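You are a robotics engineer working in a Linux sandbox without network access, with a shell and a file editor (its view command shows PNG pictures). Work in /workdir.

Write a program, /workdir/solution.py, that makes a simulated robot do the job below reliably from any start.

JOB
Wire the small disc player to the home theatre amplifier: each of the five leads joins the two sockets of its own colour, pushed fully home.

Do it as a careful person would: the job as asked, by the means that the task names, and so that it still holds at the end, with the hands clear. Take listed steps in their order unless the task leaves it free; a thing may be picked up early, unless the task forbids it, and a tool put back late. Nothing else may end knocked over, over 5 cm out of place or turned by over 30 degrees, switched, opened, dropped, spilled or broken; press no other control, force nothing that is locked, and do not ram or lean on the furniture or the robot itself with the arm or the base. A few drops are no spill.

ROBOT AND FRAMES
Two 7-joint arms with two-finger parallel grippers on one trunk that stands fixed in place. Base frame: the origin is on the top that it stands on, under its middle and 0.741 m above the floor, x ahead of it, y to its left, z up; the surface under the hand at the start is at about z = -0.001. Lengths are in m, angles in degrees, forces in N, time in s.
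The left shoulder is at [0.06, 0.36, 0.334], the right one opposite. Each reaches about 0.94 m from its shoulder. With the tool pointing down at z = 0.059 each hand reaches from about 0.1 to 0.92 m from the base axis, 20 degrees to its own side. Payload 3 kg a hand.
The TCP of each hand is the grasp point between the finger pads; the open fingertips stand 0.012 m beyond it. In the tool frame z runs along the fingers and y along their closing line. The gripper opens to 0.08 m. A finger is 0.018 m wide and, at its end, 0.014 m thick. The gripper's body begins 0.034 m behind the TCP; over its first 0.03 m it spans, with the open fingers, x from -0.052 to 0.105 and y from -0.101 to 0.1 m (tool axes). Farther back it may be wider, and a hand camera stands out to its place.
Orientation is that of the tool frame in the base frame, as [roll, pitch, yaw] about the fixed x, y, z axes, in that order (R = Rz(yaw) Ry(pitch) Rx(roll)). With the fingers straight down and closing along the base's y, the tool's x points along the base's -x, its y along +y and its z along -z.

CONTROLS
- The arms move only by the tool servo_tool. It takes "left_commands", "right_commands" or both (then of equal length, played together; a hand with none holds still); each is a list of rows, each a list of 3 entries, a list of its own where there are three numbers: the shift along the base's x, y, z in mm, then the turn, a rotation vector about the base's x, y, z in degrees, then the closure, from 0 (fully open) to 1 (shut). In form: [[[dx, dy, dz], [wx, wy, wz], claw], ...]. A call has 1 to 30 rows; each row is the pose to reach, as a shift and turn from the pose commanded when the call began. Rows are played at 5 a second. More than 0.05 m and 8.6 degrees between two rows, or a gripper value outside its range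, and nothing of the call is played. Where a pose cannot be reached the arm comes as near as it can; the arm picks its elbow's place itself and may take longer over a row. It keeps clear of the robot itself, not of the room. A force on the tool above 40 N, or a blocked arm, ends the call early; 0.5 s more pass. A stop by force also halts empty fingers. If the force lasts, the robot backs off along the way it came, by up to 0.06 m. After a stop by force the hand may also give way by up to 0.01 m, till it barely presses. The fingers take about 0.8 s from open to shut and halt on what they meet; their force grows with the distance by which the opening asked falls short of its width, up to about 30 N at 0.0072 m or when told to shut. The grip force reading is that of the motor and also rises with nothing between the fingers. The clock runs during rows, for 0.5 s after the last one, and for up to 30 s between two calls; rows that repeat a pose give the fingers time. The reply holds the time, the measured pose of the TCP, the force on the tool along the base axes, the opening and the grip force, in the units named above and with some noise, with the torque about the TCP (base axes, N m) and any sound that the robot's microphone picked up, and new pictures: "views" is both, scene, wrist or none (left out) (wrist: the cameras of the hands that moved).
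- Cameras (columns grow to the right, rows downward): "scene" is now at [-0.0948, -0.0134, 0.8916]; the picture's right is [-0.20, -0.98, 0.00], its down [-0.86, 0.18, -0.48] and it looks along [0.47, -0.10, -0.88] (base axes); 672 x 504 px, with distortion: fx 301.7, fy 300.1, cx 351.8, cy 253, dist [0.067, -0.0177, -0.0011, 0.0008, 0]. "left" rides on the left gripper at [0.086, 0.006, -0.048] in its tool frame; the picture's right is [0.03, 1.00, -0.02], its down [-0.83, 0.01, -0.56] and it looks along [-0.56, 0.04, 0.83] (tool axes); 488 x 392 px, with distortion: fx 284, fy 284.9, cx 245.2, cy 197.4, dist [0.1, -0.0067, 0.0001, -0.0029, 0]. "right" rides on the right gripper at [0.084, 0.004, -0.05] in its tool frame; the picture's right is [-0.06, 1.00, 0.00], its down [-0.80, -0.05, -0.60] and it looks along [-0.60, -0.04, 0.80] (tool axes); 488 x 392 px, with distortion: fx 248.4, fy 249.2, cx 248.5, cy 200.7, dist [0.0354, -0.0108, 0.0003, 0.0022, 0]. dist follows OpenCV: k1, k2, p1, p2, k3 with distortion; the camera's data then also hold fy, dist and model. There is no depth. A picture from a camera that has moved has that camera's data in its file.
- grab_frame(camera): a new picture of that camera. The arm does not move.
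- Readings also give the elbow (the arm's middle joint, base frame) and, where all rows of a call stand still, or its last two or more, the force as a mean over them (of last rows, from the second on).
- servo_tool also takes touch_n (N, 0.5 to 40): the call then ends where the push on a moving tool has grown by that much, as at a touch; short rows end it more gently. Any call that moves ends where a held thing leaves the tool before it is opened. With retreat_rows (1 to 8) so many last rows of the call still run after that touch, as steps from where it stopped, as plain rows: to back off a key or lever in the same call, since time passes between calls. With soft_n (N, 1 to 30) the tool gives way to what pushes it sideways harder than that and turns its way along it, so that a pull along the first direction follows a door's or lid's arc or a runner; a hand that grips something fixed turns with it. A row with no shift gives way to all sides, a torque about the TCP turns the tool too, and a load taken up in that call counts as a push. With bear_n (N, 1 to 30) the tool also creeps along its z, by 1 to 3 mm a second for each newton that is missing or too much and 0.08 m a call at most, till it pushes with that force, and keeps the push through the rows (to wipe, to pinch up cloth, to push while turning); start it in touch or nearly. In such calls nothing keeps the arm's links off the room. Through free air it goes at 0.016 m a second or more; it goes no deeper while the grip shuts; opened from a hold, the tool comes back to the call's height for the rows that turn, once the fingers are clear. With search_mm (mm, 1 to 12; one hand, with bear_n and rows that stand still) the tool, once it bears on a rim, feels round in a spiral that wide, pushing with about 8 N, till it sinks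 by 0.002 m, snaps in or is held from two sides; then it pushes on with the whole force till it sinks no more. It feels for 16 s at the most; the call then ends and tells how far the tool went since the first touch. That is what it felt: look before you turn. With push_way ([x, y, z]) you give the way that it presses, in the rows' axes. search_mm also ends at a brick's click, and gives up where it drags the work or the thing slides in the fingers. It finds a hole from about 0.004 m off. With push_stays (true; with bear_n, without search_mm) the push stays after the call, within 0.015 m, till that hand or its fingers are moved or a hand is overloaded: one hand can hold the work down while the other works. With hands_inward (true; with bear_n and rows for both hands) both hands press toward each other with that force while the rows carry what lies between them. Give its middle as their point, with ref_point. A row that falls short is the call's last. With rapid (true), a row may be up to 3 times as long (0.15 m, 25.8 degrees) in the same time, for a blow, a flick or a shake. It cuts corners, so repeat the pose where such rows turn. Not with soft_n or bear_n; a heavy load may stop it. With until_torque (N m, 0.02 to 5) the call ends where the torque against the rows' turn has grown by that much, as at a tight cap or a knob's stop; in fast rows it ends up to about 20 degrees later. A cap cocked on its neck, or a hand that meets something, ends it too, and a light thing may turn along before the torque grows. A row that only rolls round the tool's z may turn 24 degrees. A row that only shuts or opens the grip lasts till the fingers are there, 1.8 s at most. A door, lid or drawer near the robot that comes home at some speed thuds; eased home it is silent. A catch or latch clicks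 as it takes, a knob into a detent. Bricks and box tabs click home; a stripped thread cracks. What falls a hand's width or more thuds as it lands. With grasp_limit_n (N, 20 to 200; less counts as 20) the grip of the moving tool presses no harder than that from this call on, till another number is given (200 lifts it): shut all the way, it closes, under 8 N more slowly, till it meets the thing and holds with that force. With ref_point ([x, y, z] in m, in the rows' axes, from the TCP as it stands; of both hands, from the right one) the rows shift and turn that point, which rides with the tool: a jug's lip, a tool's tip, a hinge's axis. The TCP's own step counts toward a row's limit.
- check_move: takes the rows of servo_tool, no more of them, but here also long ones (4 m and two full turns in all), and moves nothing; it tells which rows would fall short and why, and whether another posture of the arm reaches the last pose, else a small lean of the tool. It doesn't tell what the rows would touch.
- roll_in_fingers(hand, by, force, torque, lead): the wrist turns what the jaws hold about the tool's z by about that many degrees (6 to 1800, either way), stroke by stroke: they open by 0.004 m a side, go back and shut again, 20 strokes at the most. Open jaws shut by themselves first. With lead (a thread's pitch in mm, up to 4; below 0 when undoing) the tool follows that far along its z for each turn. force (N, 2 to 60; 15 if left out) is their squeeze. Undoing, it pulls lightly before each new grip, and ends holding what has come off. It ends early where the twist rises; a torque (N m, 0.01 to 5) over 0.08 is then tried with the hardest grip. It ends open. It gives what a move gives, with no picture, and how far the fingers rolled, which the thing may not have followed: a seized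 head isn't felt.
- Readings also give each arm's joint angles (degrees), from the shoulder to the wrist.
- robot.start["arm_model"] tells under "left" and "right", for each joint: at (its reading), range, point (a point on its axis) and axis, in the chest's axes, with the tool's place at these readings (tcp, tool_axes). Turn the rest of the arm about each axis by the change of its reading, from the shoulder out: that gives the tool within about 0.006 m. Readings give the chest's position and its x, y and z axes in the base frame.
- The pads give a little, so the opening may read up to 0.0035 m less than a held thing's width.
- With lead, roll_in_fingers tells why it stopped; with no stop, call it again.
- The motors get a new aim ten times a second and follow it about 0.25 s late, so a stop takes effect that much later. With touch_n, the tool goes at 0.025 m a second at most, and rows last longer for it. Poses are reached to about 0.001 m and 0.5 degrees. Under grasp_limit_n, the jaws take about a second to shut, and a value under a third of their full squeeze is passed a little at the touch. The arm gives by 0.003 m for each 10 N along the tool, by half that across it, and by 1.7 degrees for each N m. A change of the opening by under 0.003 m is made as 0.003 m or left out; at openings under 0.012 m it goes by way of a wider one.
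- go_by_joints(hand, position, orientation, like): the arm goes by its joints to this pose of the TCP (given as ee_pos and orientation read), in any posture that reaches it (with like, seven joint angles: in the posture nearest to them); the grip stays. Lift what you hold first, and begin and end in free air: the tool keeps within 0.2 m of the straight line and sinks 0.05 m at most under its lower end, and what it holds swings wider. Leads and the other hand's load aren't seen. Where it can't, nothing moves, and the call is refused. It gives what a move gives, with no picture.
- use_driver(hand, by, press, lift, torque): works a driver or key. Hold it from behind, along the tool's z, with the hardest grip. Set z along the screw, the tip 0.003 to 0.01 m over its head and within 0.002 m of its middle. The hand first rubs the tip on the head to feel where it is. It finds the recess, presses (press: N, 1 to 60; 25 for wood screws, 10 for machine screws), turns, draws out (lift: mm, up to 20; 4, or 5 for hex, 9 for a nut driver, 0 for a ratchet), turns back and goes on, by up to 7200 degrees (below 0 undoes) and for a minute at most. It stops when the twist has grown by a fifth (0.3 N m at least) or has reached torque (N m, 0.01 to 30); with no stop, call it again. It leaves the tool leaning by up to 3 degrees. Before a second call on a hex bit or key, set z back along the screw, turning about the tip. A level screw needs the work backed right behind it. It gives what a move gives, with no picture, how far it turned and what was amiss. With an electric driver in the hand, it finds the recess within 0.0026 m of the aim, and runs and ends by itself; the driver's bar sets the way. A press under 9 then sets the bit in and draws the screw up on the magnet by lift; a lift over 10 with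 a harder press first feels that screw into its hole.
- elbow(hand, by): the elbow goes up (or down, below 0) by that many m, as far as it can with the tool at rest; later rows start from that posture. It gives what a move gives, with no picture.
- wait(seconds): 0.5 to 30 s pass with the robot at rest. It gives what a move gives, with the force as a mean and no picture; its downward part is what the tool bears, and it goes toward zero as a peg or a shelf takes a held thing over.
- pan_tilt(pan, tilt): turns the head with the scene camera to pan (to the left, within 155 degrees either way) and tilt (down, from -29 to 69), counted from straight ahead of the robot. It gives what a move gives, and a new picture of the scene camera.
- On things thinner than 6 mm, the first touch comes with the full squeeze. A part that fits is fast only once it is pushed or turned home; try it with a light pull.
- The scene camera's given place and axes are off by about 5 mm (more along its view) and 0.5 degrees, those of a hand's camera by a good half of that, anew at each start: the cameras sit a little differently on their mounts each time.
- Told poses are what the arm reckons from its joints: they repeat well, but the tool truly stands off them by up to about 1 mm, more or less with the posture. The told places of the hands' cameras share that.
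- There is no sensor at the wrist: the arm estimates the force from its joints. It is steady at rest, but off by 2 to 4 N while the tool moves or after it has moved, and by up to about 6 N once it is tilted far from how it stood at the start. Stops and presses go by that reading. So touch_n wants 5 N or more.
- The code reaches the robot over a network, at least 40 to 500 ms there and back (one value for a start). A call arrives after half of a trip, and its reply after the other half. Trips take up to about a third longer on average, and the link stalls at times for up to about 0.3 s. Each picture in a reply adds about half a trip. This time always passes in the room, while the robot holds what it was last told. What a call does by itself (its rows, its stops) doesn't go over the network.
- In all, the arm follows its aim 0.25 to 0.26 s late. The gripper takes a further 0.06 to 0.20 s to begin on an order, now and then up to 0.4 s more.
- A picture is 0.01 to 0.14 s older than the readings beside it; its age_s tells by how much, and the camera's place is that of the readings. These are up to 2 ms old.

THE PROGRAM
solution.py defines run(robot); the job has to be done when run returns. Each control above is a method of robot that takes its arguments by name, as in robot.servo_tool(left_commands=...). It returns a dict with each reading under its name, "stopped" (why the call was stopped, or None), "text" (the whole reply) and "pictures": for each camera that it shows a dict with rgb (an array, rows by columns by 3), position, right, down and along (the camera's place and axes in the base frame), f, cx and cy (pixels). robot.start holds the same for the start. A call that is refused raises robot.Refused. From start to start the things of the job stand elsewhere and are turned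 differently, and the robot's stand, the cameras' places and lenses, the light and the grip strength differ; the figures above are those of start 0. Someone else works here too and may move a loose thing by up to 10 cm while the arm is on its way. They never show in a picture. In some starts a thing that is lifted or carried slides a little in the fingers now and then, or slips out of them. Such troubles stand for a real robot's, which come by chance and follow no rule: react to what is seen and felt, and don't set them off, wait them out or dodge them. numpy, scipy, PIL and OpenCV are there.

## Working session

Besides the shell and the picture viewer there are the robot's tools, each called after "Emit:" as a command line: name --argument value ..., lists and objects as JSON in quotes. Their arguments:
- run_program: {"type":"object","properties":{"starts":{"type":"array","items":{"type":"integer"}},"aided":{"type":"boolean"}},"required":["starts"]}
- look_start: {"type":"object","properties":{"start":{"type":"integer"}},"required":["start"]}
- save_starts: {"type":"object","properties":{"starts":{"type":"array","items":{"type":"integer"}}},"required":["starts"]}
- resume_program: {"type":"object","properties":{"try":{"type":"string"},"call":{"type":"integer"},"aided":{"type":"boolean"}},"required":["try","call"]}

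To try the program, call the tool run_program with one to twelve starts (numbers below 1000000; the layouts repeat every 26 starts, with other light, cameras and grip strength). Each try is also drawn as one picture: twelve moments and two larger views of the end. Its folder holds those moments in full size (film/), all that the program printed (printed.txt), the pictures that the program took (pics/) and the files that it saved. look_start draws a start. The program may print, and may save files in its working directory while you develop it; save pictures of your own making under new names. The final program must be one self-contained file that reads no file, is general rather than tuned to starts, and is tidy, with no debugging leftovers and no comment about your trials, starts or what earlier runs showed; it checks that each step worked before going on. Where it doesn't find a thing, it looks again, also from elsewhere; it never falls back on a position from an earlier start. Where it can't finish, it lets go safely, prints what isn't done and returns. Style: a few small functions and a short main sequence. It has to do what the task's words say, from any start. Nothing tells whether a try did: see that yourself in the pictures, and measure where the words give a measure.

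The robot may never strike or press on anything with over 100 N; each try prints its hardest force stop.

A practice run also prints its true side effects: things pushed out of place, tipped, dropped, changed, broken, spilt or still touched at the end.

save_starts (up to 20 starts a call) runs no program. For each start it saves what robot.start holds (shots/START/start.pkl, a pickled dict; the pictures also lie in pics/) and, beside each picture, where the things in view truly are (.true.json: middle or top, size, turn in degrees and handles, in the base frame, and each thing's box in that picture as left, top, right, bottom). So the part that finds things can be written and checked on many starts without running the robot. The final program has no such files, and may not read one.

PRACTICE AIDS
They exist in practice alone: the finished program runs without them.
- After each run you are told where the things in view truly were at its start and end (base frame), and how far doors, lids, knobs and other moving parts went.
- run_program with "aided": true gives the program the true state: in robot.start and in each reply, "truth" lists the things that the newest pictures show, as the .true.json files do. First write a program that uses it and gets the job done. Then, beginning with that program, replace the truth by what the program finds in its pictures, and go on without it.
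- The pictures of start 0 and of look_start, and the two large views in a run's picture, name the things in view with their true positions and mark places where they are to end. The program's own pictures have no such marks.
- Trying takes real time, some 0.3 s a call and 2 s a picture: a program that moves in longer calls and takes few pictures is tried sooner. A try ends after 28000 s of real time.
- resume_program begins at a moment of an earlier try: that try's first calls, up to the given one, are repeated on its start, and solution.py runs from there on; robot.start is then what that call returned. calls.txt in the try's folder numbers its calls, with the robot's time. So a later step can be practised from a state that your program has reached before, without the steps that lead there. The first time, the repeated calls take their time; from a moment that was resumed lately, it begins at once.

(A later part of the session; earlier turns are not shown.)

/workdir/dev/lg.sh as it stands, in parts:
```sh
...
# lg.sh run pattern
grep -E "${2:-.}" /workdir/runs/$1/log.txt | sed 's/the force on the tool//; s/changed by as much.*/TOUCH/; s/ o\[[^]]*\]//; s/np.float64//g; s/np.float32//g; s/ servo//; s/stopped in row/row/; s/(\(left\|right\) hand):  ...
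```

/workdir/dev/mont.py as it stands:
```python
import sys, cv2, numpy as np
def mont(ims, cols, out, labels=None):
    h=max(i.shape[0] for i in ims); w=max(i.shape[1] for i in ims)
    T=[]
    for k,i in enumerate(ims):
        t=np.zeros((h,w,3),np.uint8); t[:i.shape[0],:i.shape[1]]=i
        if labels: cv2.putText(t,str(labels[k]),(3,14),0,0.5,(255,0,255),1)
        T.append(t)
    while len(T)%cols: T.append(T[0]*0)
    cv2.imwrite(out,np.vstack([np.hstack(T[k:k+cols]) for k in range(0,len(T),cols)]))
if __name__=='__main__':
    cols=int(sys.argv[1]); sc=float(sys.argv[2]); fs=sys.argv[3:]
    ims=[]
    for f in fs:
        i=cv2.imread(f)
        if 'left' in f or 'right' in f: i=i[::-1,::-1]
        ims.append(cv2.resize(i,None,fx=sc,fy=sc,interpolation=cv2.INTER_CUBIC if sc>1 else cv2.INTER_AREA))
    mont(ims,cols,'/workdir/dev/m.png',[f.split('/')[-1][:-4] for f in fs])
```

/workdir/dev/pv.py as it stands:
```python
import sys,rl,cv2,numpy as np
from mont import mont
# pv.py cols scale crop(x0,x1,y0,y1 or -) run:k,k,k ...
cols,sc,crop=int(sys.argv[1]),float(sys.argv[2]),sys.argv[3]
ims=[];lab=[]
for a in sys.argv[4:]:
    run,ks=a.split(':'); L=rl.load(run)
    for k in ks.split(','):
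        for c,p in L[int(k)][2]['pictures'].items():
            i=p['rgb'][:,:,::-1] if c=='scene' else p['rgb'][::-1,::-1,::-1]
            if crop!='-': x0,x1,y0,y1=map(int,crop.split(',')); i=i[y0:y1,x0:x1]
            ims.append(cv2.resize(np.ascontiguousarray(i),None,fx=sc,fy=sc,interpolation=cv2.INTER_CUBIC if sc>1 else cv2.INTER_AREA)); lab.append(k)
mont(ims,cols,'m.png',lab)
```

Emit:
run_program --starts '[1,9,16]'

```text
start 1: the program ran to its end; ended at 1244 s after 867 calls; force stops 6, the hardest at 60 N; side effects: none; picture: runs/017_start1/film.png
truly, at the start (base frame, m): green signal lead middle [0.333, 0.255, -0.006]; green signal plug middle [0.47, 0.243, -0.003], turned 83.0 degrees; green signal plug middle [0.448, 0.217, -0.003], turned 82.0 degrees; white signal lead middle [0.245, 0.099, -0.005]; white signal plug middle [0.4, 0.136, -0.003], turned 86.0 degrees; white signal plug middle [0.336, 0.016, -0.003], turned 87.0 degrees; yellow signal lead middle [0.309, 0.03, -0.006]; yellow signal plug middle [0.441, 0.026, -0.003], turned 76.0 degrees; yellow signal plug middle [0.427, -0.03, -0.003], turned 76.0 degrees; red signal lead middle [0.242, -0.131, -0.006]; red signal plug middle [0.319, -0.033, -0.003], turned 110.0 degrees; red signal plug middle [0.386, -0.116, -0.003], turned 98.0 degrees; blue signal lead middle [0.266, -0.315, -0.006]; blue signal plug middle [0.342, -0.245, -0.003], turned 107.0 degrees; blue signal plug middle [0.394, -0.245, -0.003], turned 143.0 degrees; home theatre amplifier middle [0.549, -0.162, 0.04], turned -102.0 degrees
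truly, at the end (base frame, m): green signal lead middle [0.337, 0.164, 0.002]; green signal plug middle [0.493, 0.128, 0.031], turned 82.0 degrees; green signal plug middle [0.401, 0.141, -0.003], turned 115.0 degrees; white signal lead middle [0.391, 0.056, 0.012]; white signal plug middle [0.509, 0.204, 0.032], turned 82.0 degrees; white signal plug middle [0.462, -0.11, 0.032], turned 81.0 degrees; yellow signal lead middle [0.358, -0.023, 0.007]; yellow signal plug middle [0.486, 0.052, 0.032], turned 82.0 degrees; yellow signal plug middle [0.452, -0.148, 0.031], turned 81.0 degrees; red signal lead middle [0.373, 0.064, 0.01]; red signal plug middle [0.503, 0.166, 0.032], turned 82.0 degrees; red signal plug middle [0.467, -0.072, 0.032], turned 81.0 degrees; blue signal lead middle [0.389, -0.051, 0.018]; blue signal plug middle [0.444, -0.224, 0.032], turned 80.0 degrees; blue signal plug middle [0.492, 0.09, 0.032], turned 82.0 degrees; home theatre amplifier middle [0.557, -0.164, 0.04], turned -99.0 degrees
solution.py:243: RuntimeWarning: All-NaN slice encountered
  tint = tints(np.nanmedian([view.colour(placed(ring, centres, panel.heading)) for view in views], axis=(0, 2)))
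the yellow plug does not go home
the green plug does not go home
something lies beside the green lead
REFUSED go_by_joints it found no way there; nothing moved
something lies beside the green lead
open [('green', 2), ('yellow', 1)] 16

start 9: the program ran to its end; ended at 1629 s after 1055 calls; force stops 0; side effects: none; picture: runs/017_start9/film.png
truly, at the start (base frame, m): green signal lead middle [0.328, 0.275, 0.001]; green signal plug middle [0.459, 0.258, 0.004], turned 70.0 degrees; green signal plug middle [0.439, 0.204, 0.004], turned 70.0 degrees; white signal lead middle [0.307, 0.09, 0.001]; white signal plug middle [0.423, 0.11, 0.004], turned 86.0 degrees; white signal plug middle [0.442, 0.094, 0.004], turned 113.0 degrees; yellow signal lead middle [0.28, -0.05, 0.002]; yellow signal plug middle [0.389, 0.025, 0.004], turned 112.0 degrees; yellow signal plug middle [0.409, -0.029, 0.004], turned 114.0 degrees; red signal lead middle [0.235, -0.125, 0.003]; red signal plug middle [0.362, -0.146, 0.004], turned 70.0 degrees; red signal plug middle [0.354, -0.182, 0.004], turned 71.0 degrees; blue signal lead middle [0.214, -0.161, 0.002]; blue signal plug middle [0.325, -0.239, 0.004], turned 48.0 degrees; blue signal plug middle [0.287, -0.261, 0.004], turned 55.0 degrees; home theatre amplifier middle [0.521, -0.208, 0.046], turned -102.0 degrees
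truly, at the end (base frame, m): green signal lead middle [0.414, -0.034, 0.035]; green signal plug middle [0.511, 0.136, 0.038], turned 80.0 degrees; white signal lead middle [0.383, 0.172, 0.01]; white signal plug middle [0.503, 0.162, 0.004], turned 84.0 degrees; white signal plug middle [0.497, 0.212, 0.013], turned 100.0 degrees; yellow signal lead middle [0.415, 0.003, 0.015]; yellow signal plug middle [0.493, 0.063, 0.037], turned 80.0 degrees; yellow signal plug middle [0.558, -0.004, 0.004], turned 89.0 degrees; red signal lead middle [0.4, 0.067, 0.024]; red signal plug middle [0.449, -0.12, 0.038], turned 80.0 degrees; red signal plug middle [0.518, 0.173, 0.038], turned -100.0 degrees; blue signal lead middle [0.356, -0.098, 0.019]; blue signal plug middle [0.239, -0.135, 0.004], turned -26.0 degrees; small disc player middle [0.609, 0.118, 0.032], turned -101.0 degrees; home theatre amplifier middle [0.536, -0.21, 0.046], turned -99.0 degrees
the red plug does not find its socket
the red plug does not find its socket
the red plug is not in its socket
something lies beside the red lead
something lies beside the red lead
something lies beside the red lead
something lies beside the red lead
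something lies beside the red lead
something lies beside the red lead
something lies beside the red lead
REFUSED go_by_joints it found no way there; nothing moved
something lies beside the red lead
something lies beside the red lead
something lies beside the red lead
something lies beside the red lead
something lies beside the red lead
something lies beside the red lead
the blue plug does not find its socket
the yellow plug does not go home
REFUSED go_by_joints it found no way there; nothing moved
the blue plug is not in its socket
the white plug is not in its socket
open [('blue', 2), ('yellow', 2), ('white', 2)] 25

start 16: the program ran to its end; ended at 1368 s after 925 calls; force stops 2, the hardest at 59 N; side effects: none; picture: runs/017_start16/film.png
truly, at the start (base frame, m): green signal lead middle [0.22, 0.195, -0.005]; green signal plug middle [0.353, 0.183, -0.002], turned 53.0 degrees; green signal plug middle [0.322, 0.122, -0.002], turned 97.0 degrees; white signal lead middle [0.239, 0.022, -0.005]; white signal plug middle [0.368, 0.094, -0.002], turned 115.0 degrees; white signal plug middle [0.362, -0.013, -0.002], turned 95.0 degrees; yellow signal lead middle [0.265, -0.124, -0.005]; yellow signal plug middle [0.392, -0.131, -0.002], turned 104.0 degrees; yellow signal plug middle [0.388, -0.154, -0.002], turned 91.0 degrees; red signal lead middle [0.326, -0.195, -0.005]; red signal plug middle [0.458, -0.165, -0.002], turned 82.0 degrees; red signal plug middle [0.451, -0.223, -0.002], turned 82.0 degrees; blue signal lead middle [0.298, -0.313, -0.005]; blue signal plug middle [0.427, -0.283, -0.002], turned 102.0 degrees; blue signal plug middle [0.421, -0.38, -0.002], turned 71.0 degrees; small disc player middle [0.529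, 0.112, 0.026], turned -95.0 degrees
truly, at the end (base frame, m): green signal lead middle [0.22, 0.196, -0.005]; white signal lead middle [0.395, -0.041, 0.02]; yellow signal lead middle [0.396, -0.123, 0.013]; red signal lead middle [0.413, -0.021, 0.01]; blue signal lead middle [0.389, -0.253, 0.003]; blue signal plug middle [0.544, -0.273, 0.033], turned 100.0 degrees; blue signal plug middle [0.385, -0.397, -0.002], turned 23.0 degrees; home theatre amplifier middle [0.63, -0.181, 0.04], turned -80.0 degrees
solution.py:243: RuntimeWarning: All-NaN slice encountered
  tint = tints(np.nanmedian([view.colour(placed(ring, centres, panel.heading)) for view in views], axis=(0, 2)))
the white plug is not in its socket
something lies beside the white lead
something lies beside the white lead
something lies beside the white lead
something lies beside the white lead
something lies beside the white lead
something lies beside the white lead
open [('green', 2), ('blue', 1)] 25
```

```bash
cd /workdir/dev; cat > sm.sh <<'E'
#!/bin/bash
# one line per cycle
for r in "$@"; do echo "== $r"; grep -vE '^#|FIT|Warning|tint =' /workdir/runs/$r/log.txt | python3 -c "
import sys,re,os
skip=os.environ.get('SKIP','zzzz')
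for l in sys.stdin:
    if re.search(skip,l): continue
    l=l.rstrip()
    if '====' in l: print('\n'+l[7:],end=' |')
    else:
        l=re.sub(r'-?\d+\.\d*(e-?\d+)?',lambda m:('%.1f'%float(m.group(0))) if 'LAY' not in l else '%.2f'%float(m.group(0)),l); print(' '+re.sub(r'\s+',' ',l).strip().replace('[ ','[').replace(' ]',']'),end='')
print()"; done
E
chmod +x sm.sh; ./sm.sh 017_start1
```

```text
== 017_start1

white P right at d0.108 s0.127 h6 q1.60 slack 0.000 cost 0.7 | TOUCH 0.1 HOLD [-0.5 -0.3 -0.2 -0.2] 2.1 COLOURS True HOLD [-0.2 0.0 -0.1 1.2] 2.6 SHORT -1.8 False OUT white [-5.3 -1.4 0.0] 1.3 OUT white [0.3 0.1 0.0] 1.3
white A left at d0.139 s-0.012 h-46 q1.59 slack 0.102 cost 3.7 | TOUCH 0.6 LAY [0.38 0.13 -0.01] 9.31
white A right at d0.130 s0.118 h30 q1.60 slack 0.000 cost 0.6 | TOUCH 0.1 HOLD [-1.0 -0.1 -0.4 0.8] 2.0 COLOURS True HOLD [-0.5 -0.1 -0.4 1.2] 2.4 SHORT 1.6 False OUT white [-5.3 -0.1 0.0] 1.2 OUT white [0.0 0.1 0.0] 1.2
red A left at d0.076 s-0.126 h20 q1.26 slack 0.000 cost 0.7 | TOUCH 0.1 HOLD [-0.2 0.1 0.1 0.5] 1.7 COLOURS True HOLD [-1.0 0.1 0.5 1.5] 1.7 SHORT 3.6 False OUT red [-5.7 -0.3 0.0] 0.9 OUT red [-1.6 -0.3 0.0] 0.9
red P right at d0.155 s-0.039 h25 q1.22 slack 0.052 cost 3.1 | TOUCH 0.4 LAY [0.30 -0.06 -0.01] 9.27
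red P right at d0.201 s-0.042 h56 q1.23 slack 0.000 cost 0.7 | TOUCH 0.3 HOLD [1.8 0.0 2.7 9.0] 1.4 COLOURS True HOLD [0.2 -0.3 0.2 0.5] 2.0 SHORT 3.9 False OUT red [-5.5 0.0 0.0] 1.0 OUT red [-0.5 -0.7 0.0] 1.0
yellow P left at d0.049 s0.024 h-3 q1.29 slack 0.000 cost 0.5 | TOUCH 0.4 HOLD [-0.8 0.1 -0.1 0.2] 2.3 COLOURS True HOLD [-0.8 0.0 -0.1 1.0] 2.0 SHORT -2.6 True OUT yellow [-0.3 0.1 0.0] 1.2
yellow A left at d0.052 s-0.034 h-1 q1.27 slack 0.122 cost 3.6 | TOUCH 0.3 LAY [0.27 -0.11 -0.01] -70.77
yellow A left at d0.180 s-0.129 h-51 q1.26 slack 0.000 cost 0.6 | TOUCH 0.5 HOLD [-1.0 0.0 -1.0 -0.2] 1.8 COLOURS True HOLD [-1.5 0.5 0.2 2.5] 2.3 SHORT 1.5 False OUT yellow [-5.3 0.3 0.0] 1.2 OUT yellow [-6.7 -0.1 0.0] 1.1 OUT yellow [-6.5 0.6 0.0] 1.2 OUT yellow [-6.5 1.1 0.0] 1.1 OUT yellow [-6.5 1.3 0.0] 1.1 OUT yellow [-6.7 1.4 0.0] 1.1 OUT yellow [-6.7 1.4 0.0] 1.1 OUT yellow [-5.3 1.4 0.0] 1.2 the yellow plug does not go home
blue A left at d0.099 s-0.258 h28 q1.19 slack 0.000 cost 0.8 | TOUCH 0.4 HOLD [0.0 0.1 -0.1 0.0] 1.4 COLOURS True HOLD [-1.0 0.1 0.8 2.0] 1.4 SHORT 1.8 False OUT blue [-4.2 -0.1 0.0] 0.8 OUT blue [0.0 0.7 0.0] 0.8
blue P left at d0.053 s-0.246 h51 q1.15 slack 0.112 cost 3.7 | TOUCH 0.2 LAY [0.30 -0.15 -0.01] -9.06
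blue P left at d0.255 s-0.158 h164 q1.16 slack 0.000 cost 0.6 | TOUCH 0.2 HOLD [-5.8 0.5 1.0 -1.5] 1.0 COLOURS True HOLD [-1.2 0.1 -1.1 0.5] 1.6 SHORT -0.3 False OUT blue [-4.5 0.6 0.0] 0.8 OUT blue [-0.3 1.3 0.0] 0.8
green P right at d0.074 s0.220 h2 q1.33 slack 0.042 cost 2.9 | TOUCH 0.2 LAY [0.36 0.19 -0.01] -28.48
green P left at d0.077 s0.249 h-12 q1.36 slack 0.000 cost 0.8 | TOUCH 0.3 HOLD [4.0 -0.3 -1.0 0.0] 1.4 COLOURS True HOLD [0.5 0.1 0.3 -0.5] 1.4 SHORT 2.5 False OUT green [-4.5 0.3 0.0] 0.8 OUT green [-6.8 -0.5 0.0] 0.8 OUT green [-6.8 -0.5 0.0] 0.8 OUT green [-6.8 0.0 0.0] 0.8 OUT green [-6.8 0.0 0.0] 0.8 OUT green [-6.7 0.5 0.0] 0.7 OUT green [-6.5 0.7 0.0] 0.8 OUT green [-6.7 -0.3 0.0] 0.8 the green plug does not go home
green P right at d0.106 s0.137 h49 q0.90 slack 0.042 cost 7.6 | TOUCH 3.8 something lies beside the green lead
green P right at d0.106 s0.137 h28 q0.81 slack 0.042 cost 11.4 | REFUSED go_by_joints it found no way there; nothing moved TOUCH 3.8 something lies beside the green lead open [('green', 2), ('yellow', 1)] 16
```

```bash
cd /workdir/dev; python3 pl.py 1.9 017_start1
```

```text
(no output)
```

View /workdir/dev/m.png

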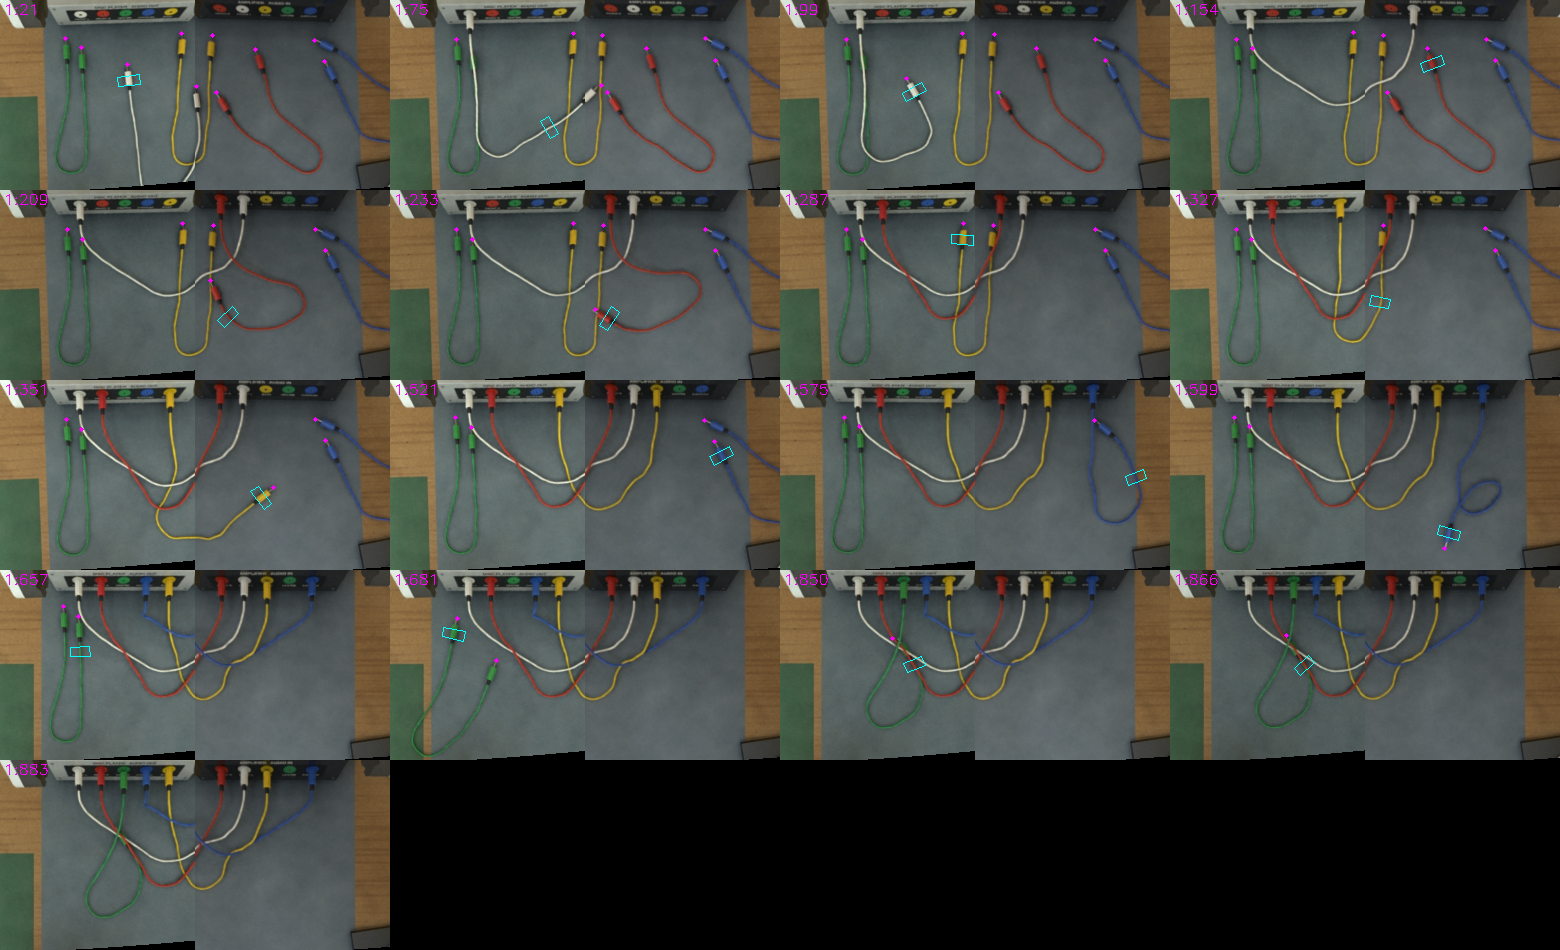

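```bash
cd /workdir/dev; grep -E '^#(37[0-9]|38[0-9]|39[0-9]|40[0-9]) ' ../runs/017_start1/log.txt | sed 's/deal_with\///; s/the force on the tool.*/TOUCH/; s/stopped in //' | cut -c1-160; grep -E '^#(6[2-9]|14[0-9]) ' ../runs/017_start1/log.txt | sed 's/deal_with\///; s/the force on the tool.*/TOUCH/; s/stopped in //' | cut -c1-160
```

```text
#370 deal_with/insert/reach servo l t504.0 p[0.419, -0.1347, 0.0529] o[179.7, 13.8, 168.1] F[1.4, 0.6, -0.2] g0.01  
#371 deal_with/insert/look servo l t504.8 p[0.4189, -0.1345, 0.053] o[179.7, 13.8, 168.1] F[1.5, 0.8, -0.2] g0.01  
#372 grab_frame left
#373 deal_with/insert/measure_hold/look servo l t505.8 p[0.4189, -0.1345, 0.0529] o[179.7, 13.8, 168.1] F[1.7, 0.8, -0.3] g0.01  
#374 grab_frame left
#375 deal_with/insert/reach servo l t506.9 p[0.4203, -0.1346, 0.0421] o[-179.8, 13.9, 168.2] F[1.1, 1.8, -0.8] g0.01  
#376 deal_with/insert/reach servo l t507.8 p[0.4234, -0.1346, 0.0417] o[-179.9, 14.4, 167.7] F[1.1, 0.6, 0.0] g0.01  
#377 deal_with/insert/press servo l t512.4 p[0.4377, -0.1377, 0.0415] o[180.0, 14.2, 167.8] F[0.5, 0.3, 0.7] g0.01  row 20 (left hand): TOUCH
#378 deal_with/let_go servo l t513.4 p[0.4377, -0.1376, 0.0415] o[179.9, 14.2, 167.8] F[0.7, 0.5, 0.7] g0.018  
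#379 deal_with/let_go servo l t514.9 p[0.4254, -0.1347, 0.1264] o[179.9, 14.2, 167.8] F[1.4, 0.5, -1.0] g0.018  
#380 deal_with/let_go servo l t516.3 p[0.4257, -0.1349, 0.1265] o[179.9, 14.2, 167.8] F[1.1, 0.3, -0.6] g0.0796  
#381 deal_with/push_home/face_socket/reach servo l t517.4 p[0.3989, -0.1301, 0.1277] o[-179.9, 0.2, 167.7] F[0.6, -1.0, 0.4] g0.0796  
#382 deal_with/push_home/face_socket/look servo l t518.2 p[0.3988, -0.13, 0.1273] o[-179.9, 0.2, 167.7] F[0.6, -1.1, 0.3] g0.0796  
#383 grab_frame left
#384 deal_with/push_home/reach servo l t519.7 p[0.412, -0.1323, 0.0866] o[-179.9, 13.7, 168.4] F[1.1, 0.8, 0.3] g0.018  
#385 deal_with/push_home/reach servo l t522.0 p[0.4118, -0.1326, 0.042] o[180.0, 13.9, 168.0] F[0.2, 1.3, -0.4] g0.018  
#386 deal_with/push_home servo l t523.2 p[0.4117, -0.1324, 0.0421] o[180.0, 13.9, 168.0] F[0.2, 1.9, 0.2] g0.0052  
#387 deal_with/push_home/look servo l t523.9 p[0.4117, -0.1323, 0.0422] o[180.0, 13.9, 168.0] F[0.0, 1.6, 0.2] g0.0052  
#388 grab_frame left
#389 deal_with/push_home/press servo l t526.3 p[0.4142, -0.1331, 0.0434] o[-179.9, 14.0, 168.1] F[2.6, 0.7, 1.9] g0.0  row 9 (left hand): TOUCH
#390 deal_with/push_home/press servo l t530.1 p[0.4178, -0.1372, 0.0447] o[179.7, 13.4, 167.4] F[-0.8, 2.0, 1.3] g0.0  row 16 (left hand): TOUCH
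#391 deal_with/push_home/press servo l t533.7 p[0.4178, -0.1392, 0.0446] o[179.8, 12.9, 167.3] F[0.0, 0.7, 0.1] g0.0  row 15 (left hand): TOUCH
#392 deal_with/push_home/look servo l t534.5 p[0.418, -0.1373, 0.0448] o[179.7, 13.5, 167.2] F[0.6, 0.6, -0.1] g0.0  
#393 grab_frame left
#394 deal_with/push_home/let_go servo l t535.5 p[0.418, -0.1372, 0.0447] o[179.7, 13.5, 167.3] F[0.6, 0.9, -0.2] g0.008  
#395 deal_with/push_home/let_go servo l t537.1 p[0.4061, -0.1343, 0.1264] o[179.7, 13.5, 167.2] F[0.8, 1.4, -0.1] g0.008  
#396 deal_with/push_home/let_go servo l t538.4 p[0.4063, -0.1346, 0.1264] o[179.7, 13.5, 167.3] F[0.9, 1.5, 0.0] g0.0796  
#397 deal_with/push_home/face_socket/reach servo l t539.4 p[0.398, -0.1293, 0.1265] o[-179.8, 0.3, 168.0] F[-0.8, 0.3, 0.3] g0.0796  
#398 deal_with/push_home/face_socket/look servo l t540.1 p[0.3984, -0.1292, 0.127] o[-179.8, 0.2, 168.0] F[-1.2, -0.3, -0.4] g0.0796  
#399 grab_frame left
#400 deal_with/push_home/reach servo l t541.7 p[0.4114, -0.1332, 0.0862] o[179.6, 13.8, 168.0] F[0.8, 1.5, 0.6] g0.0184  
#401 deal_with/push_home/reach servo l t544.0 p[0.4112, -0.1323, 0.0433] o[-179.9, 13.9, 168.1] F[1.2, 1.6, 0.4] g0.0184  
#402 deal_with/push_home servo l t545.0 p[0.4111, -0.1322, 0.0431] o[-179.9, 13.9, 168.1] F[0.8, 1.7, 0.2] g0.0  
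#403 deal_with/push_home/look servo l t545.7 p[0.4112, -0.1322, 0.0432] o[-179.9, 13.9, 168.1] F[1.2, 1.7, 0.4] g0.0  
#404 grab_frame left
#405 deal_with/push_home/press servo l t549.8 p[0.4182, -0.1355, 0.0447] o[-180.0, 13.8, 167.9] F[-1.6, 1.4, 2.1] g0.0  row 17 (left hand): TOUCH
#406 deal_with/push_home/press servo l t552.9 p[0.4182, -0.1351, 0.0447] o[-180.0, 13.7, 167.7] F[-0.2, 1.0, 2.4] g0.0  row 13 (left hand): TOUCH
#407 deal_with/push_home/press servo l t556.6 p[0.4179, -0.1386, 0.0448] o[179.8, 12.9, 167.4] F[-1.2, 2.4, 2.0] g0.0  row 16 (left hand): TOUCH
#408 deal_with/push_home/look servo l t557.3 p[0.4178, -0.1385, 0.0448] o[179.9, 12.9, 167.4] F[-0.8, 2.3, 1.1] g0.0  
#409 grab_frame left
#62 deal_with/push_home/let_go servo r t78.1 p[0.4656, 0.2134, 0.1263] o[-180.0, 13.8, 170.5] F[2.9, -0.8, 0.2] g0.0132  
#63 deal_with/push_home/let_go servo r t79.6 p[0.4658, 0.2135, 0.1263] o[-180.0, 13.8, 170.5] F[2.9, -0.8, 0.4] g0.08  
#64 deal_with/push_home/face_socket/reach servo r t80.6 p[0.4512, 0.1776, 0.1272] o[179.8, 0.5, 170.3] F[-0.2, 1.1, 1.9] g0.08  
#65 deal_with/push_home/face_socket/look servo r t81.3 p[0.4515, 0.1773, 0.1271] o[-180.0, 0.4, 170.3] F[-0.2, 0.9, 2.1] g0.08  
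#66 grab_frame right
#67 deal_with/let_go servo r t82.2 p[0.4514, 0.1773, 0.1271] o[-180.0, 0.4, 170.3] F[-0.1, 0.9, 2.0] g0.08  
#68 deal_with/let_go servo r t83.0 p[0.4397, 0.1784, 0.1264] o[-180.0, 0.5, 170.3] F[2.5, -0.4, 0.4] g0.08  
#69 deal_with/let_go servo r t83.7 p[0.4398, 0.1784, 0.1262] o[-180.0, 0.4, 170.3] F[2.5, -0.2, 0.7] g0.08  
#140 deal_with/push_home/let_go servo r t192.8 p[0.4321, -0.0975, 0.0414] o[179.7, 14.1, 168.3] F[1.3, -2.6, 1.5] g0.0136  
#141 deal_with/push_home/let_go servo r t194.4 p[0.4203, -0.0963, 0.1263] o[179.7, 14.1, 168.3] F[1.4, -0.6, 0.4] g0.0136  
#142 deal_with/push_home/let_go servo r t195.8 p[0.4205, -0.0958, 0.1264] o[179.7, 14.1, 168.3] F[1.2, -0.6, 0.4] g0.0796  
#143 deal_with/push_home/face_socket/reach servo r t196.9 p[0.4025, -0.1112, 0.1272] o[179.9, 0.0, 168.2] F[1.1, 0.4, 1.1] g0.0796  
#144 deal_with/push_home/face_socket/look servo r t197.7 p[0.4025, -0.1112, 0.1272] o[179.9, 0.0, 168.2] F[1.2, 0.4, 1.4] g0.0796  
#145 grab_frame right
#146 deal_with/let_go servo r t198.6 p[0.4024, -0.1112, 0.1272] o[-180.0, 0.0, 168.2] F[1.2, 0.5, 1.3] g0.0796  
#147 deal_with/let_go servo r t199.3 p[0.3911, -0.1092, 0.1262] o[180.0, 0.1, 168.3] F[2.7, -0.7, 0.3] g0.0796  
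#148 deal_with/let_go servo r t200.1 p[0.3911, -0.1092, 0.1262] o[180.0, 0.0, 168.2] F[2.7, -0.6, 0.4] g0.0796  
#149 survey/raise_hands/swing go_by r t201.9 p[0.3436, -0.1438, 0.2516] o[179.7, -24.9, 169.5] F[1.0, 1.4, -0.5] g0.0796  
```

```bash
cd /workdir/dev; python3 pv.py 5 1.5 144,344,0,220 017_start1:383,388,393,399,404; SKIP='HOLD|COLOURS T' ./sm.sh 017_start9 017_start16 | cut -c1-330
```

```text
== 017_start9

red A left at d0.078 s-0.148 h-6 q1.27 slack 0.000 cost 0.6 | TOUCH 1.2 SHORT 8.9 False SHORT 11.6 False SHORT 10.1 False the red plug does not find its socket LAY [0.34 -0.11 -0.00] -14.32
red A left at d0.103 s-0.123 h-9 q1.28 slack 0.000 cost 0.6 | TOUCH 1.4 SHORT 11.3 False SHORT 9.1 False SHORT 11.6 False the red plug does not find its socket LAY [0.37 -0.10 -0.00] -14.26
red A left at d0.075 s-0.105 h0 q1.29 slack 0.000 cost 0.6 | TOUCH 1.4 SHORT -1.3 True OUT red [-0.7 -0.6 0.0] 1.0
red P left at d0.064 s-0.185 h-1 q1.29 slack 0.000 cost 0.6 | TOUCH 1.2 SHORT 7.8 False OUT red [-4.2 -2.1 0.0] 0.3 the red plug is not in its socket
red P right at d0.096 s0.129 h58 q1.21 slack 0.052 cost 7.3 | TOUCH 5.3 something lies beside the red lead
red P right at d0.096 s0.130 h58 q1.18 slack 0.072 cost 7.5 | TOUCH 5.4 something lies beside the red lead
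red P right at d0.096 s0.130 h57 q1.20 slack 0.092 cost 7.8 | TOUCH 5.2 something lies beside the red lead
red P right at d0.096 s0.129 h58 q1.21 slack 0.112 cost 8.1 | TOUCH 5.2 something lies beside the red lead
red P right at d0.095 s0.130 h56 q1.21 slack 0.132 cost 8.3 | TOUCH 5.3 something lies beside the red lead
red P right at d0.096 s0.130 h57 q1.18 slack 0.112 cost 8.4 | TOUCH 5.2 something lies beside the red lead
red P right at d0.096 s0.129 h58 q1.22 slack 0.152 cost 8.6 | TOUCH 6.1 something lies beside the red lead REFUSED go_by_joints it found no way there; nothing moved
red P right at d0.096 s0.130 h58 q1.22 slack 0.172 cost 8.9 | TOUCH 7.8 something lies beside the red lead
green P left at d0.091 s0.209 h-6 q1.32 slack 0.000 cost 0.7 | TOUCH 1.4 SHORT 3.0 False OUT green [-5.2 0.5 0.0] 0.8 OUT green [-3.9 2.9 0.0] 0.8 OUT green [-3.6 2.5 0.0] 0.9 OUT green [-4.5 0.7 0.0] 0.8 OUT green [-4.3 0.6 0.0] 0.8 OUT green [-3.0 1.1 0.0] 0.8 OUT green [0.5 0.3 0.0] 0.8
red P right at d0.094 s0.139 h55 q1.20 slack 0.000 cost 4.7 | TOUCH 12.4 something lies beside the red lead
green A left at d0.075 s0.277 h-1 q1.43 slack 0.000 cost 0.7 | TOUCH 1.4 SHORT 3.5 False OUT green [-4.3 0.6 0.0] 0.8 OUT green [0.2 1.3 0.0] 0.7
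red P right at d0.097 s0.143 h55 q1.18 slack 0.000 cost 8.7 | TOUCH 12.1 something lies beside the red lead
red P right at d0.096 s0.142 h55 q1.22 slack 0.042 cost 11.2 | TOUCH 5.6 something lies beside the red lead
red P right at d0.096 s0.142 h56 q1.20 slack 0.142 cost 8.5 | TOUCH 5.5 something lies beside the red lead
red P right at d0.096 s0.142 h56 q1.21 slack 0.162 cost 8.8 | TOUCH 7.8 something lies beside the red lead
blue A left at d0.174 s-0.138 h-70 q1.15 slack 0.000 cost 0.6 | TOUCH 1.5 SHORT 11.4 False SHORT 8.5 False SHORT 8.9 False the blue plug does not find its socket LAY [0.27 -0.10 -0.00] -69.82
yellow P left at d0.040 s0.090 h10 q1.12 slack 0.000 cost 0.5 | TOUCH 1.5 SHORT 0.3 False OUT yellow [-5.0 0.0 0.0] 1.3 OUT yellow [-5.8 1.6 0.0] 1.2 OUT yellow [-5.7 0.6 0.0] 1.0 OUT yellow [-5.2 0.8 0.0] 1.0 OUT yellow [-4.7 0.6 0.0] 1.0 OUT yellow [-4.7 -0.5 0.0] 1.0 OUT yellow [-4.7 -0.1 0.0] 1.0 OUT yellow [-4.5 0.7 0.0] 1.
red P right at d0.096 s0.140 h59 q1.21 slack 0.122 cost 7.4 | REFUSED go_by_joints it found no way there; nothing moved TOUCH 2.0 LAY [0.33 0.19 -0.00] 50.20
red P right at d0.182 s0.171 h54 q1.31 slack 0.000 cost 0.7 | TOUCH 1.7 SHORT -2.1 False OUT red [-1.0 0.0 0.0] 1.1 OUT red [1.0 -0.1 0.0] 1.1
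blue A left at d0.124 s-0.125 h-88 q1.14 slack 0.000 cost 0.6 | TOUCH 1.3 SHORT 9.8 False SHORT 9.3 False SHORT 5.0 False OUT blue [-10.7 -2.9 0.0] 0.2 the blue plug is not in its socket
white P right at d0.066 s0.116 h30 q1.25 slack 0.042 cost 3.4 | TOUCH 1.7 LAY [0.33 0.18 -0.00] 50.07
white P right at d0.202 s0.199 h146 q1.37 slack 0.000 cost 0.7 | TOUCH 1.6 SHORT 9.0 False SHORT 5.0 False OUT white [-4.0 2.0 0.0] 0.2 the white plug is not in its socket open [('blue', 2), ('yellow', 2), ('white', 2)] 25
== 017_start16

red A right at d0.038 s-0.125 h-10 q1.24 slack 0.000 cost 0.6 | TOUCH 0.8 SHORT 0.8 False OUT red [-3.9 -0.3 0.0] 1.0 OUT red [0.3 -0.7 0.0] 1.0
red P right at d0.047 s-0.184 h-8 q1.23 slack 0.000 cost 0.7 | TOUCH 0.8 SHORT 0.9 False OUT red [-5.5 -0.1 0.0] 1.0 OUT red [-6.2 -2.0 0.0] 0.9 OUT red [-6.8 0.8 0.0] 0.8 OUT red [-6.5 -1.1 0.0] 0.9 OUT red [-3.0 0.6 0.0] 0.7 OUT red [-0.1 0.5 0.0] 0.8
white P right at d0.128 s0.141 h23 q1.57 slack 0.000 cost 0.7 | TOUCH 0.9 SHORT 0.6 False OUT white [-4.7 0.0 0.0] 1.3 OUT white [0.0 -0.3 0.0] 1.3
white A left at d0.130 s0.039 h-47 q1.43 slack 0.052 cost 2.9 | TOUCH 0.8 LAY [0.30 0.03 -0.01] -57.75
white A left at d0.197 s0.075 h-51 q1.47 slack 0.000 cost 0.7 | TOUCH 0.6 SHORT 5.1 False OUT white [1.0 1.0 0.0] 0.1 the white plug is not in its socket
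white A left at d0.021 s-0.107 h-63 q1.09 slack 0.172 cost 8.8 | TOUCH 4.0 something lies beside the white lead
yellow A left at d0.109 s-0.087 h12 q1.24 slack 0.102 cost 3.4 | TOUCH 0.7 LAY [0.34 -0.08 -0.01] 2.00
yellow P right at d0.157 s-0.020 h13 q1.30 slack 0.000 cost 0.7 | TOUCH 0.8 COLOURS False SHORT -4.2 False OUT yellow [-4.8 1.3 0.0] 1.2 OUT yellow [-5.5 3.3 0.0] 1.2 OUT yellow [-3.6 1.6 0.0] 1.1 OUT yellow [-3.4 0.1 0.0] 1.2 OUT yellow [-2.2 0.6 0.0] 1.1 OUT yellow [0.5 0.1 0.0] 1.1
yellow A left at d0.154 s-0.077 h-57 q1.13 slack 0.000 cost 0.7 | TOUCH 0.7 SHORT 0.3 False OUT yellow [-4.5 0.0 0.0] 1.2 OUT yellow [0.7 0.7 0.0] 1.2
white A left at d0.054 s-0.090 h-63 q1.38 slack 0.042 cost 3.1 | TOUCH 4.4 something lies beside the white lead
white A left at d0.049 s-0.086 h-52 q1.39 slack 0.082 cost 7.7 | TOUCH 4.2 something lies beside the white lead
white A left at d0.049 s-0.086 h-52 q1.40 slack 0.112 cost 8.1 | TOUCH 4.2 something lies beside the white lead
white A left at d0.050 s-0.086 h-52 q1.40 slack 0.152 cost 8.5 | TOUCH 6.8 something lies beside the white lead
white A left at d0.050 s-0.086 h-52 q1.41 slack 0.042 cost 7.2 | TOUCH 4.2 something lies beside the white lead
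white A left at d0.050 s-0.085 h-52 q1.41 slack 0.172 cost 8.8 | TOUCH 0.5 LAY [0.38 -0.10 -0.01] -50.27
white A left at d0.185 s0.007 h-93 q1.51 slack 0.042 cost 2.7 | TOUCH 0.7 LAY [0.29 -0.04 -0.01] -50.27
white A left at d0.218 s0.042 h-64 q1.53 slack 0.000 cost 0.7 | TOUCH 0.6 SHORT -3.4 False OUT white [-1.4 0.3 0.0] 1.4 OUT white [0.7 0.5 0.0] 1.3
blue A right at d0.124 s-0.221 h4 q1.15 slack 0.000 cost 0.9 | TOUCH 1.0 SHORT 1.0 False OUT blue [-4.3 0.1 0.0] 0.8 OUT blue [0.0 0.8 0.0] 0.8
blue P left at d0.147 s-0.324 h-48 q1.26 slack 0.052 cost 3.2 | TOUCH 0.7 LAY [0.38 -0.33 -0.01] -49.70
blue P left at d0.190 s-0.324 h-79 q1.25 slack 0.042 cost 3.0 | TOUCH 0.8 LAY [0.38 -0.34 -0.01] -49.70
blue P left at d0.185 s-0.318 h-73 q1.23 slack 0.042 cost 3.0 | TOUCH 0.9 LAY [0.38 -0.34 -0.01] -49.70
blue P left at d0.186 s-0.316 h-70 q1.20 slack 0.042 cost 3.0 | TOUCH 0.6 LAY [0.38 -0.33 -0.01] -49.70
blue P left at d0.190 s-0.323 h-76 q1.18 slack 0.042 cost 3.0 | TOUCH 0.8 LAY [0.38 -0.34 -0.01] -49.70
blue P left at d0.185 s-0.316 h-72 q1.20 slack 0.042 cost 3.0 | TOUCH 0.6 LAY [0.38 -0.33 -0.01] -49.70
blue P left at d0.192 s-0.323 h-79 q1.22 slack 0.042 cost 3.0 | TOUCH 0.8 LAY [0.38 -0.34 -0.01] -49.70
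blue P left at d0.186 s-0.318 h-72 q1.21 slack 0.042 cost 3.0 | TOUCH 0.6 LAY [0.38 -0.33 -0.01] -49.70 open [('green', 2), ('blue', 1)] 25
```

View /workdir/dev/m.png

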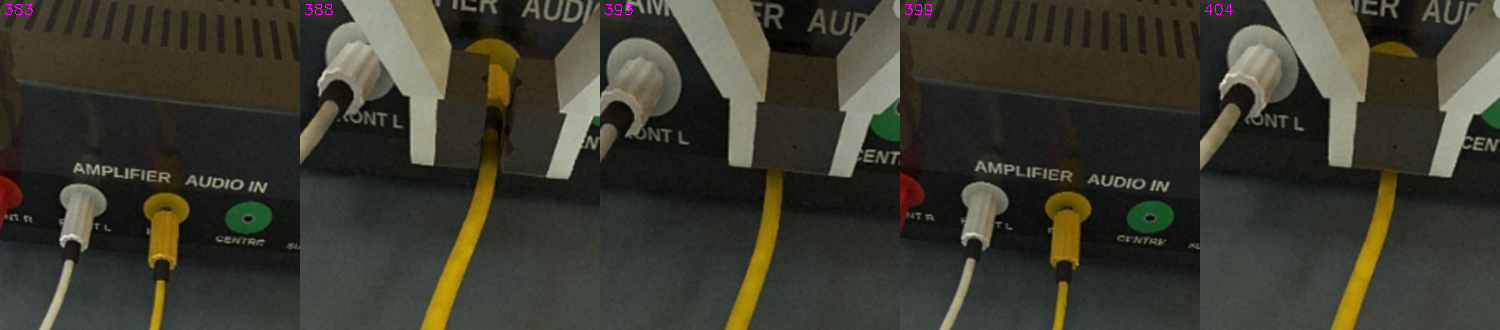

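```bash
cd /workdir/dev; python3 pl.py 1.4 017_start9@4,8,13,20,23,25 017_start16@4,5,9,15,17,19; grep -nE 'FIT|HOLD|SHORT|insert/(reach|press)' ../runs/017_start9/log.txt | sed -n 1,42p | sed 's/^[0-9]*://; s/deal_with\///; s/the force on the tool.*/TOUCH/; s/stopped in //; s/ servo//' | cut -c1-150
```

```text
   FIT [0.5101 0.1454 0.0371] -17.02 0.03743 [1.64 1.43 1.13 1.14 1.53]
   FIT [ 0.4335 -0.1894  0.0376] -11.72 0.03743 [1.17 1.47 1.41 0.95 1.02]
   HOLD [-6.5    0.075  0.25  -2.5  ] 1.63
#36 deal_with/insert/reach l t52.8 p[0.3673, -0.0996, 0.0942] o[179.9, 14.0, 168.2] F[0.0, -0.1, 1.1] g0.0097  
   FIT [ 0.4325 -0.1884  0.0383] -11.44 0.03743 [0.09 1.24 1.44 0.98 1.12]
#39 deal_with/insert/reach l t55.4 p[0.4062, -0.1063, 0.0591] o[-179.7, 13.9, 168.7] F[0.0, 0.2, 1.5] g0.0097  
   FIT [ 0.4342 -0.1894  0.0376] -11.66 0.03770 [0.23 0.91 1.48 1.   0.  ]
   HOLD [-0.25   0.    -1.125  2.75 ] 1.63
#44 deal_with/insert/reach l t59.1 p[0.4126, -0.1079, 0.0464] o[-179.8, 14.2, 168.3] F[-1.6, -0.4, 2.8] g0.0097  
#45 deal_with/insert/reach l t60.2 p[0.4144, -0.108, 0.0464] o[179.6, 14.1, 168.2] F[-1.7, -0.5, 2.0] g0.0097  
#46 deal_with/insert/press l t63.5 p[0.4225, -0.1102, 0.0465] o[179.6, 14.1, 168.2] F[-0.3, 0.3, 2.6] g0.0097  row 13 (left hand): TOUCH
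   SHORT 8.937531445145506 False
#47 deal_with/insert/reach l t65.0 p[0.4082, -0.1074, 0.0468] o[-179.7, 13.7, 168.4] F[0.0, 0.4, 1.5] g0.0097  
#48 deal_with/insert/reach l t66.5 p[0.3674, -0.0977, 0.0935] o[179.7, 14.2, 168.3] F[-0.5, -0.6, 1.3] g0.0097  
   FIT [ 0.434  -0.1894  0.0377] -11.53 0.03770 [0.17 1.2  1.43 0.96 1.1 ]
#51 deal_with/insert/reach l t69.0 p[0.4073, -0.1077, 0.0589] o[-179.9, 14.0, 168.4] F[-1.3, 0.2, 3.3] g0.0097  
   FIT [ 0.4361 -0.1907  0.0368] -11.61 0.03822 [0.28 0.93 1.51 1.03 0.  ]
   HOLD [-0.25   0.225 -1.425  2.25 ] 1.69
#56 deal_with/insert/reach l t72.8 p[0.4145, -0.1076, 0.0453] o[-179.9, 14.0, 168.4] F[-1.6, -0.1, 2.4] g0.0097  
#57 deal_with/insert/reach l t73.9 p[0.4171, -0.1086, 0.0456] o[-179.9, 14.0, 168.4] F[-1.6, 0.6, 1.7] g0.0097  
#58 deal_with/insert/press l t76.5 p[0.4219, -0.1102, 0.0455] o[-179.9, 14.0, 168.4] F[-2.0, 0.7, 2.2] g0.0097  row 10 (left hand): TOUCH
   SHORT 11.553538910925564 False
#59 deal_with/insert/reach l t77.8 p[0.4097, -0.1076, 0.0466] o[-179.9, 14.1, 168.4] F[-0.2, 0.6, 1.8] g0.0097  
#60 deal_with/insert/reach l t79.5 p[0.3697, -0.0983, 0.0923] o[-180.0, 14.0, 168.4] F[0.0, 0.8, 1.3] g0.0097  
   FIT [ 0.436  -0.1911  0.0365] -11.45 0.03822 [0.11 1.19 1.43 0.97 1.11]
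#63 deal_with/insert/reach l t82.0 p[0.4099, -0.108, 0.057] o[179.9, 13.8, 168.9] F[-0.3, 0.3, 1.4] g0.0097  
   FIT [ 0.4354 -0.1903  0.0372] -11.63 0.03815 [0.23 0.91 1.49 1.01 0.  ]
   HOLD [-0.5    0.15  -0.425  4.5  ] 1.81
#68 deal_with/insert/reach l t85.8 p[0.414, -0.1076, 0.0463] o[179.9, 13.8, 168.4] F[-0.1, -0.4, 2.5] g0.0097  
#69 deal_with/insert/reach l t86.9 p[0.4163, -0.109, 0.0462] o[179.9, 14.3, 167.9] F[-0.7, 0.0, 1.9] g0.0097  
#70 deal_with/insert/press l t89.9 p[0.4227, -0.11, 0.0468] o[179.8, 14.1, 168.0] F[-0.3, 0.4, 0.8] g0.0097  row 12 (left hand): TOUCH
   SHORT 10.11950862818388 False
#71 deal_with/insert/reach l t91.2 p[0.4089, -0.1077, 0.0456] o[-179.7, 14.2, 168.6] F[0.5, -0.2, 1.3] g0.0097  
   HOLD [-0.5    0.375 -1.775 -0.75 ] 1.92
#100 deal_with/insert/reach l t137.3 p[0.3686, -0.0983, 0.0932] o[-179.8, 13.6, 168.5] F[-1.8, 0.6, 2.0] g0.0097  
   FIT [ 0.4353 -0.1905  0.0368] -11.30 0.03815 [0.19 1.2  1.44 0.99 1.12]
#103 deal_with/insert/reach l t139.8 p[0.4085, -0.1072, 0.0578] o[-179.9, 14.2, 168.8] F[-0.7, 1.1, 2.3] g0.0097  
   FIT [ 0.4353 -0.1902  0.0371] -11.51 0.03811 [0.21 0.92 1.46 0.99 0.  ]
   HOLD [ 0.5    0.075 -0.65   3.5  ] 1.77
#108 deal_with/insert/reach l t143.6 p[0.4139, -0.1088, 0.0463] o[-179.9, 14.2, 168.8] F[-0.3, 1.2, 2.9] g0.0097  
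#109 deal_with/insert/reach l t144.7 p[0.4163, -0.108, 0.0461] o[179.6, 13.6, 168.2] F[-1.4, 0.6, 2.1] g0.0097  
#110 deal_with/insert/press l t147.3 p[0.4213, -0.1094, 0.046] o[179.6, 13.6, 168.2] F[-1.6, 0.4, 1.7] g0.0097  row 9 (left hand): TOUCH
```

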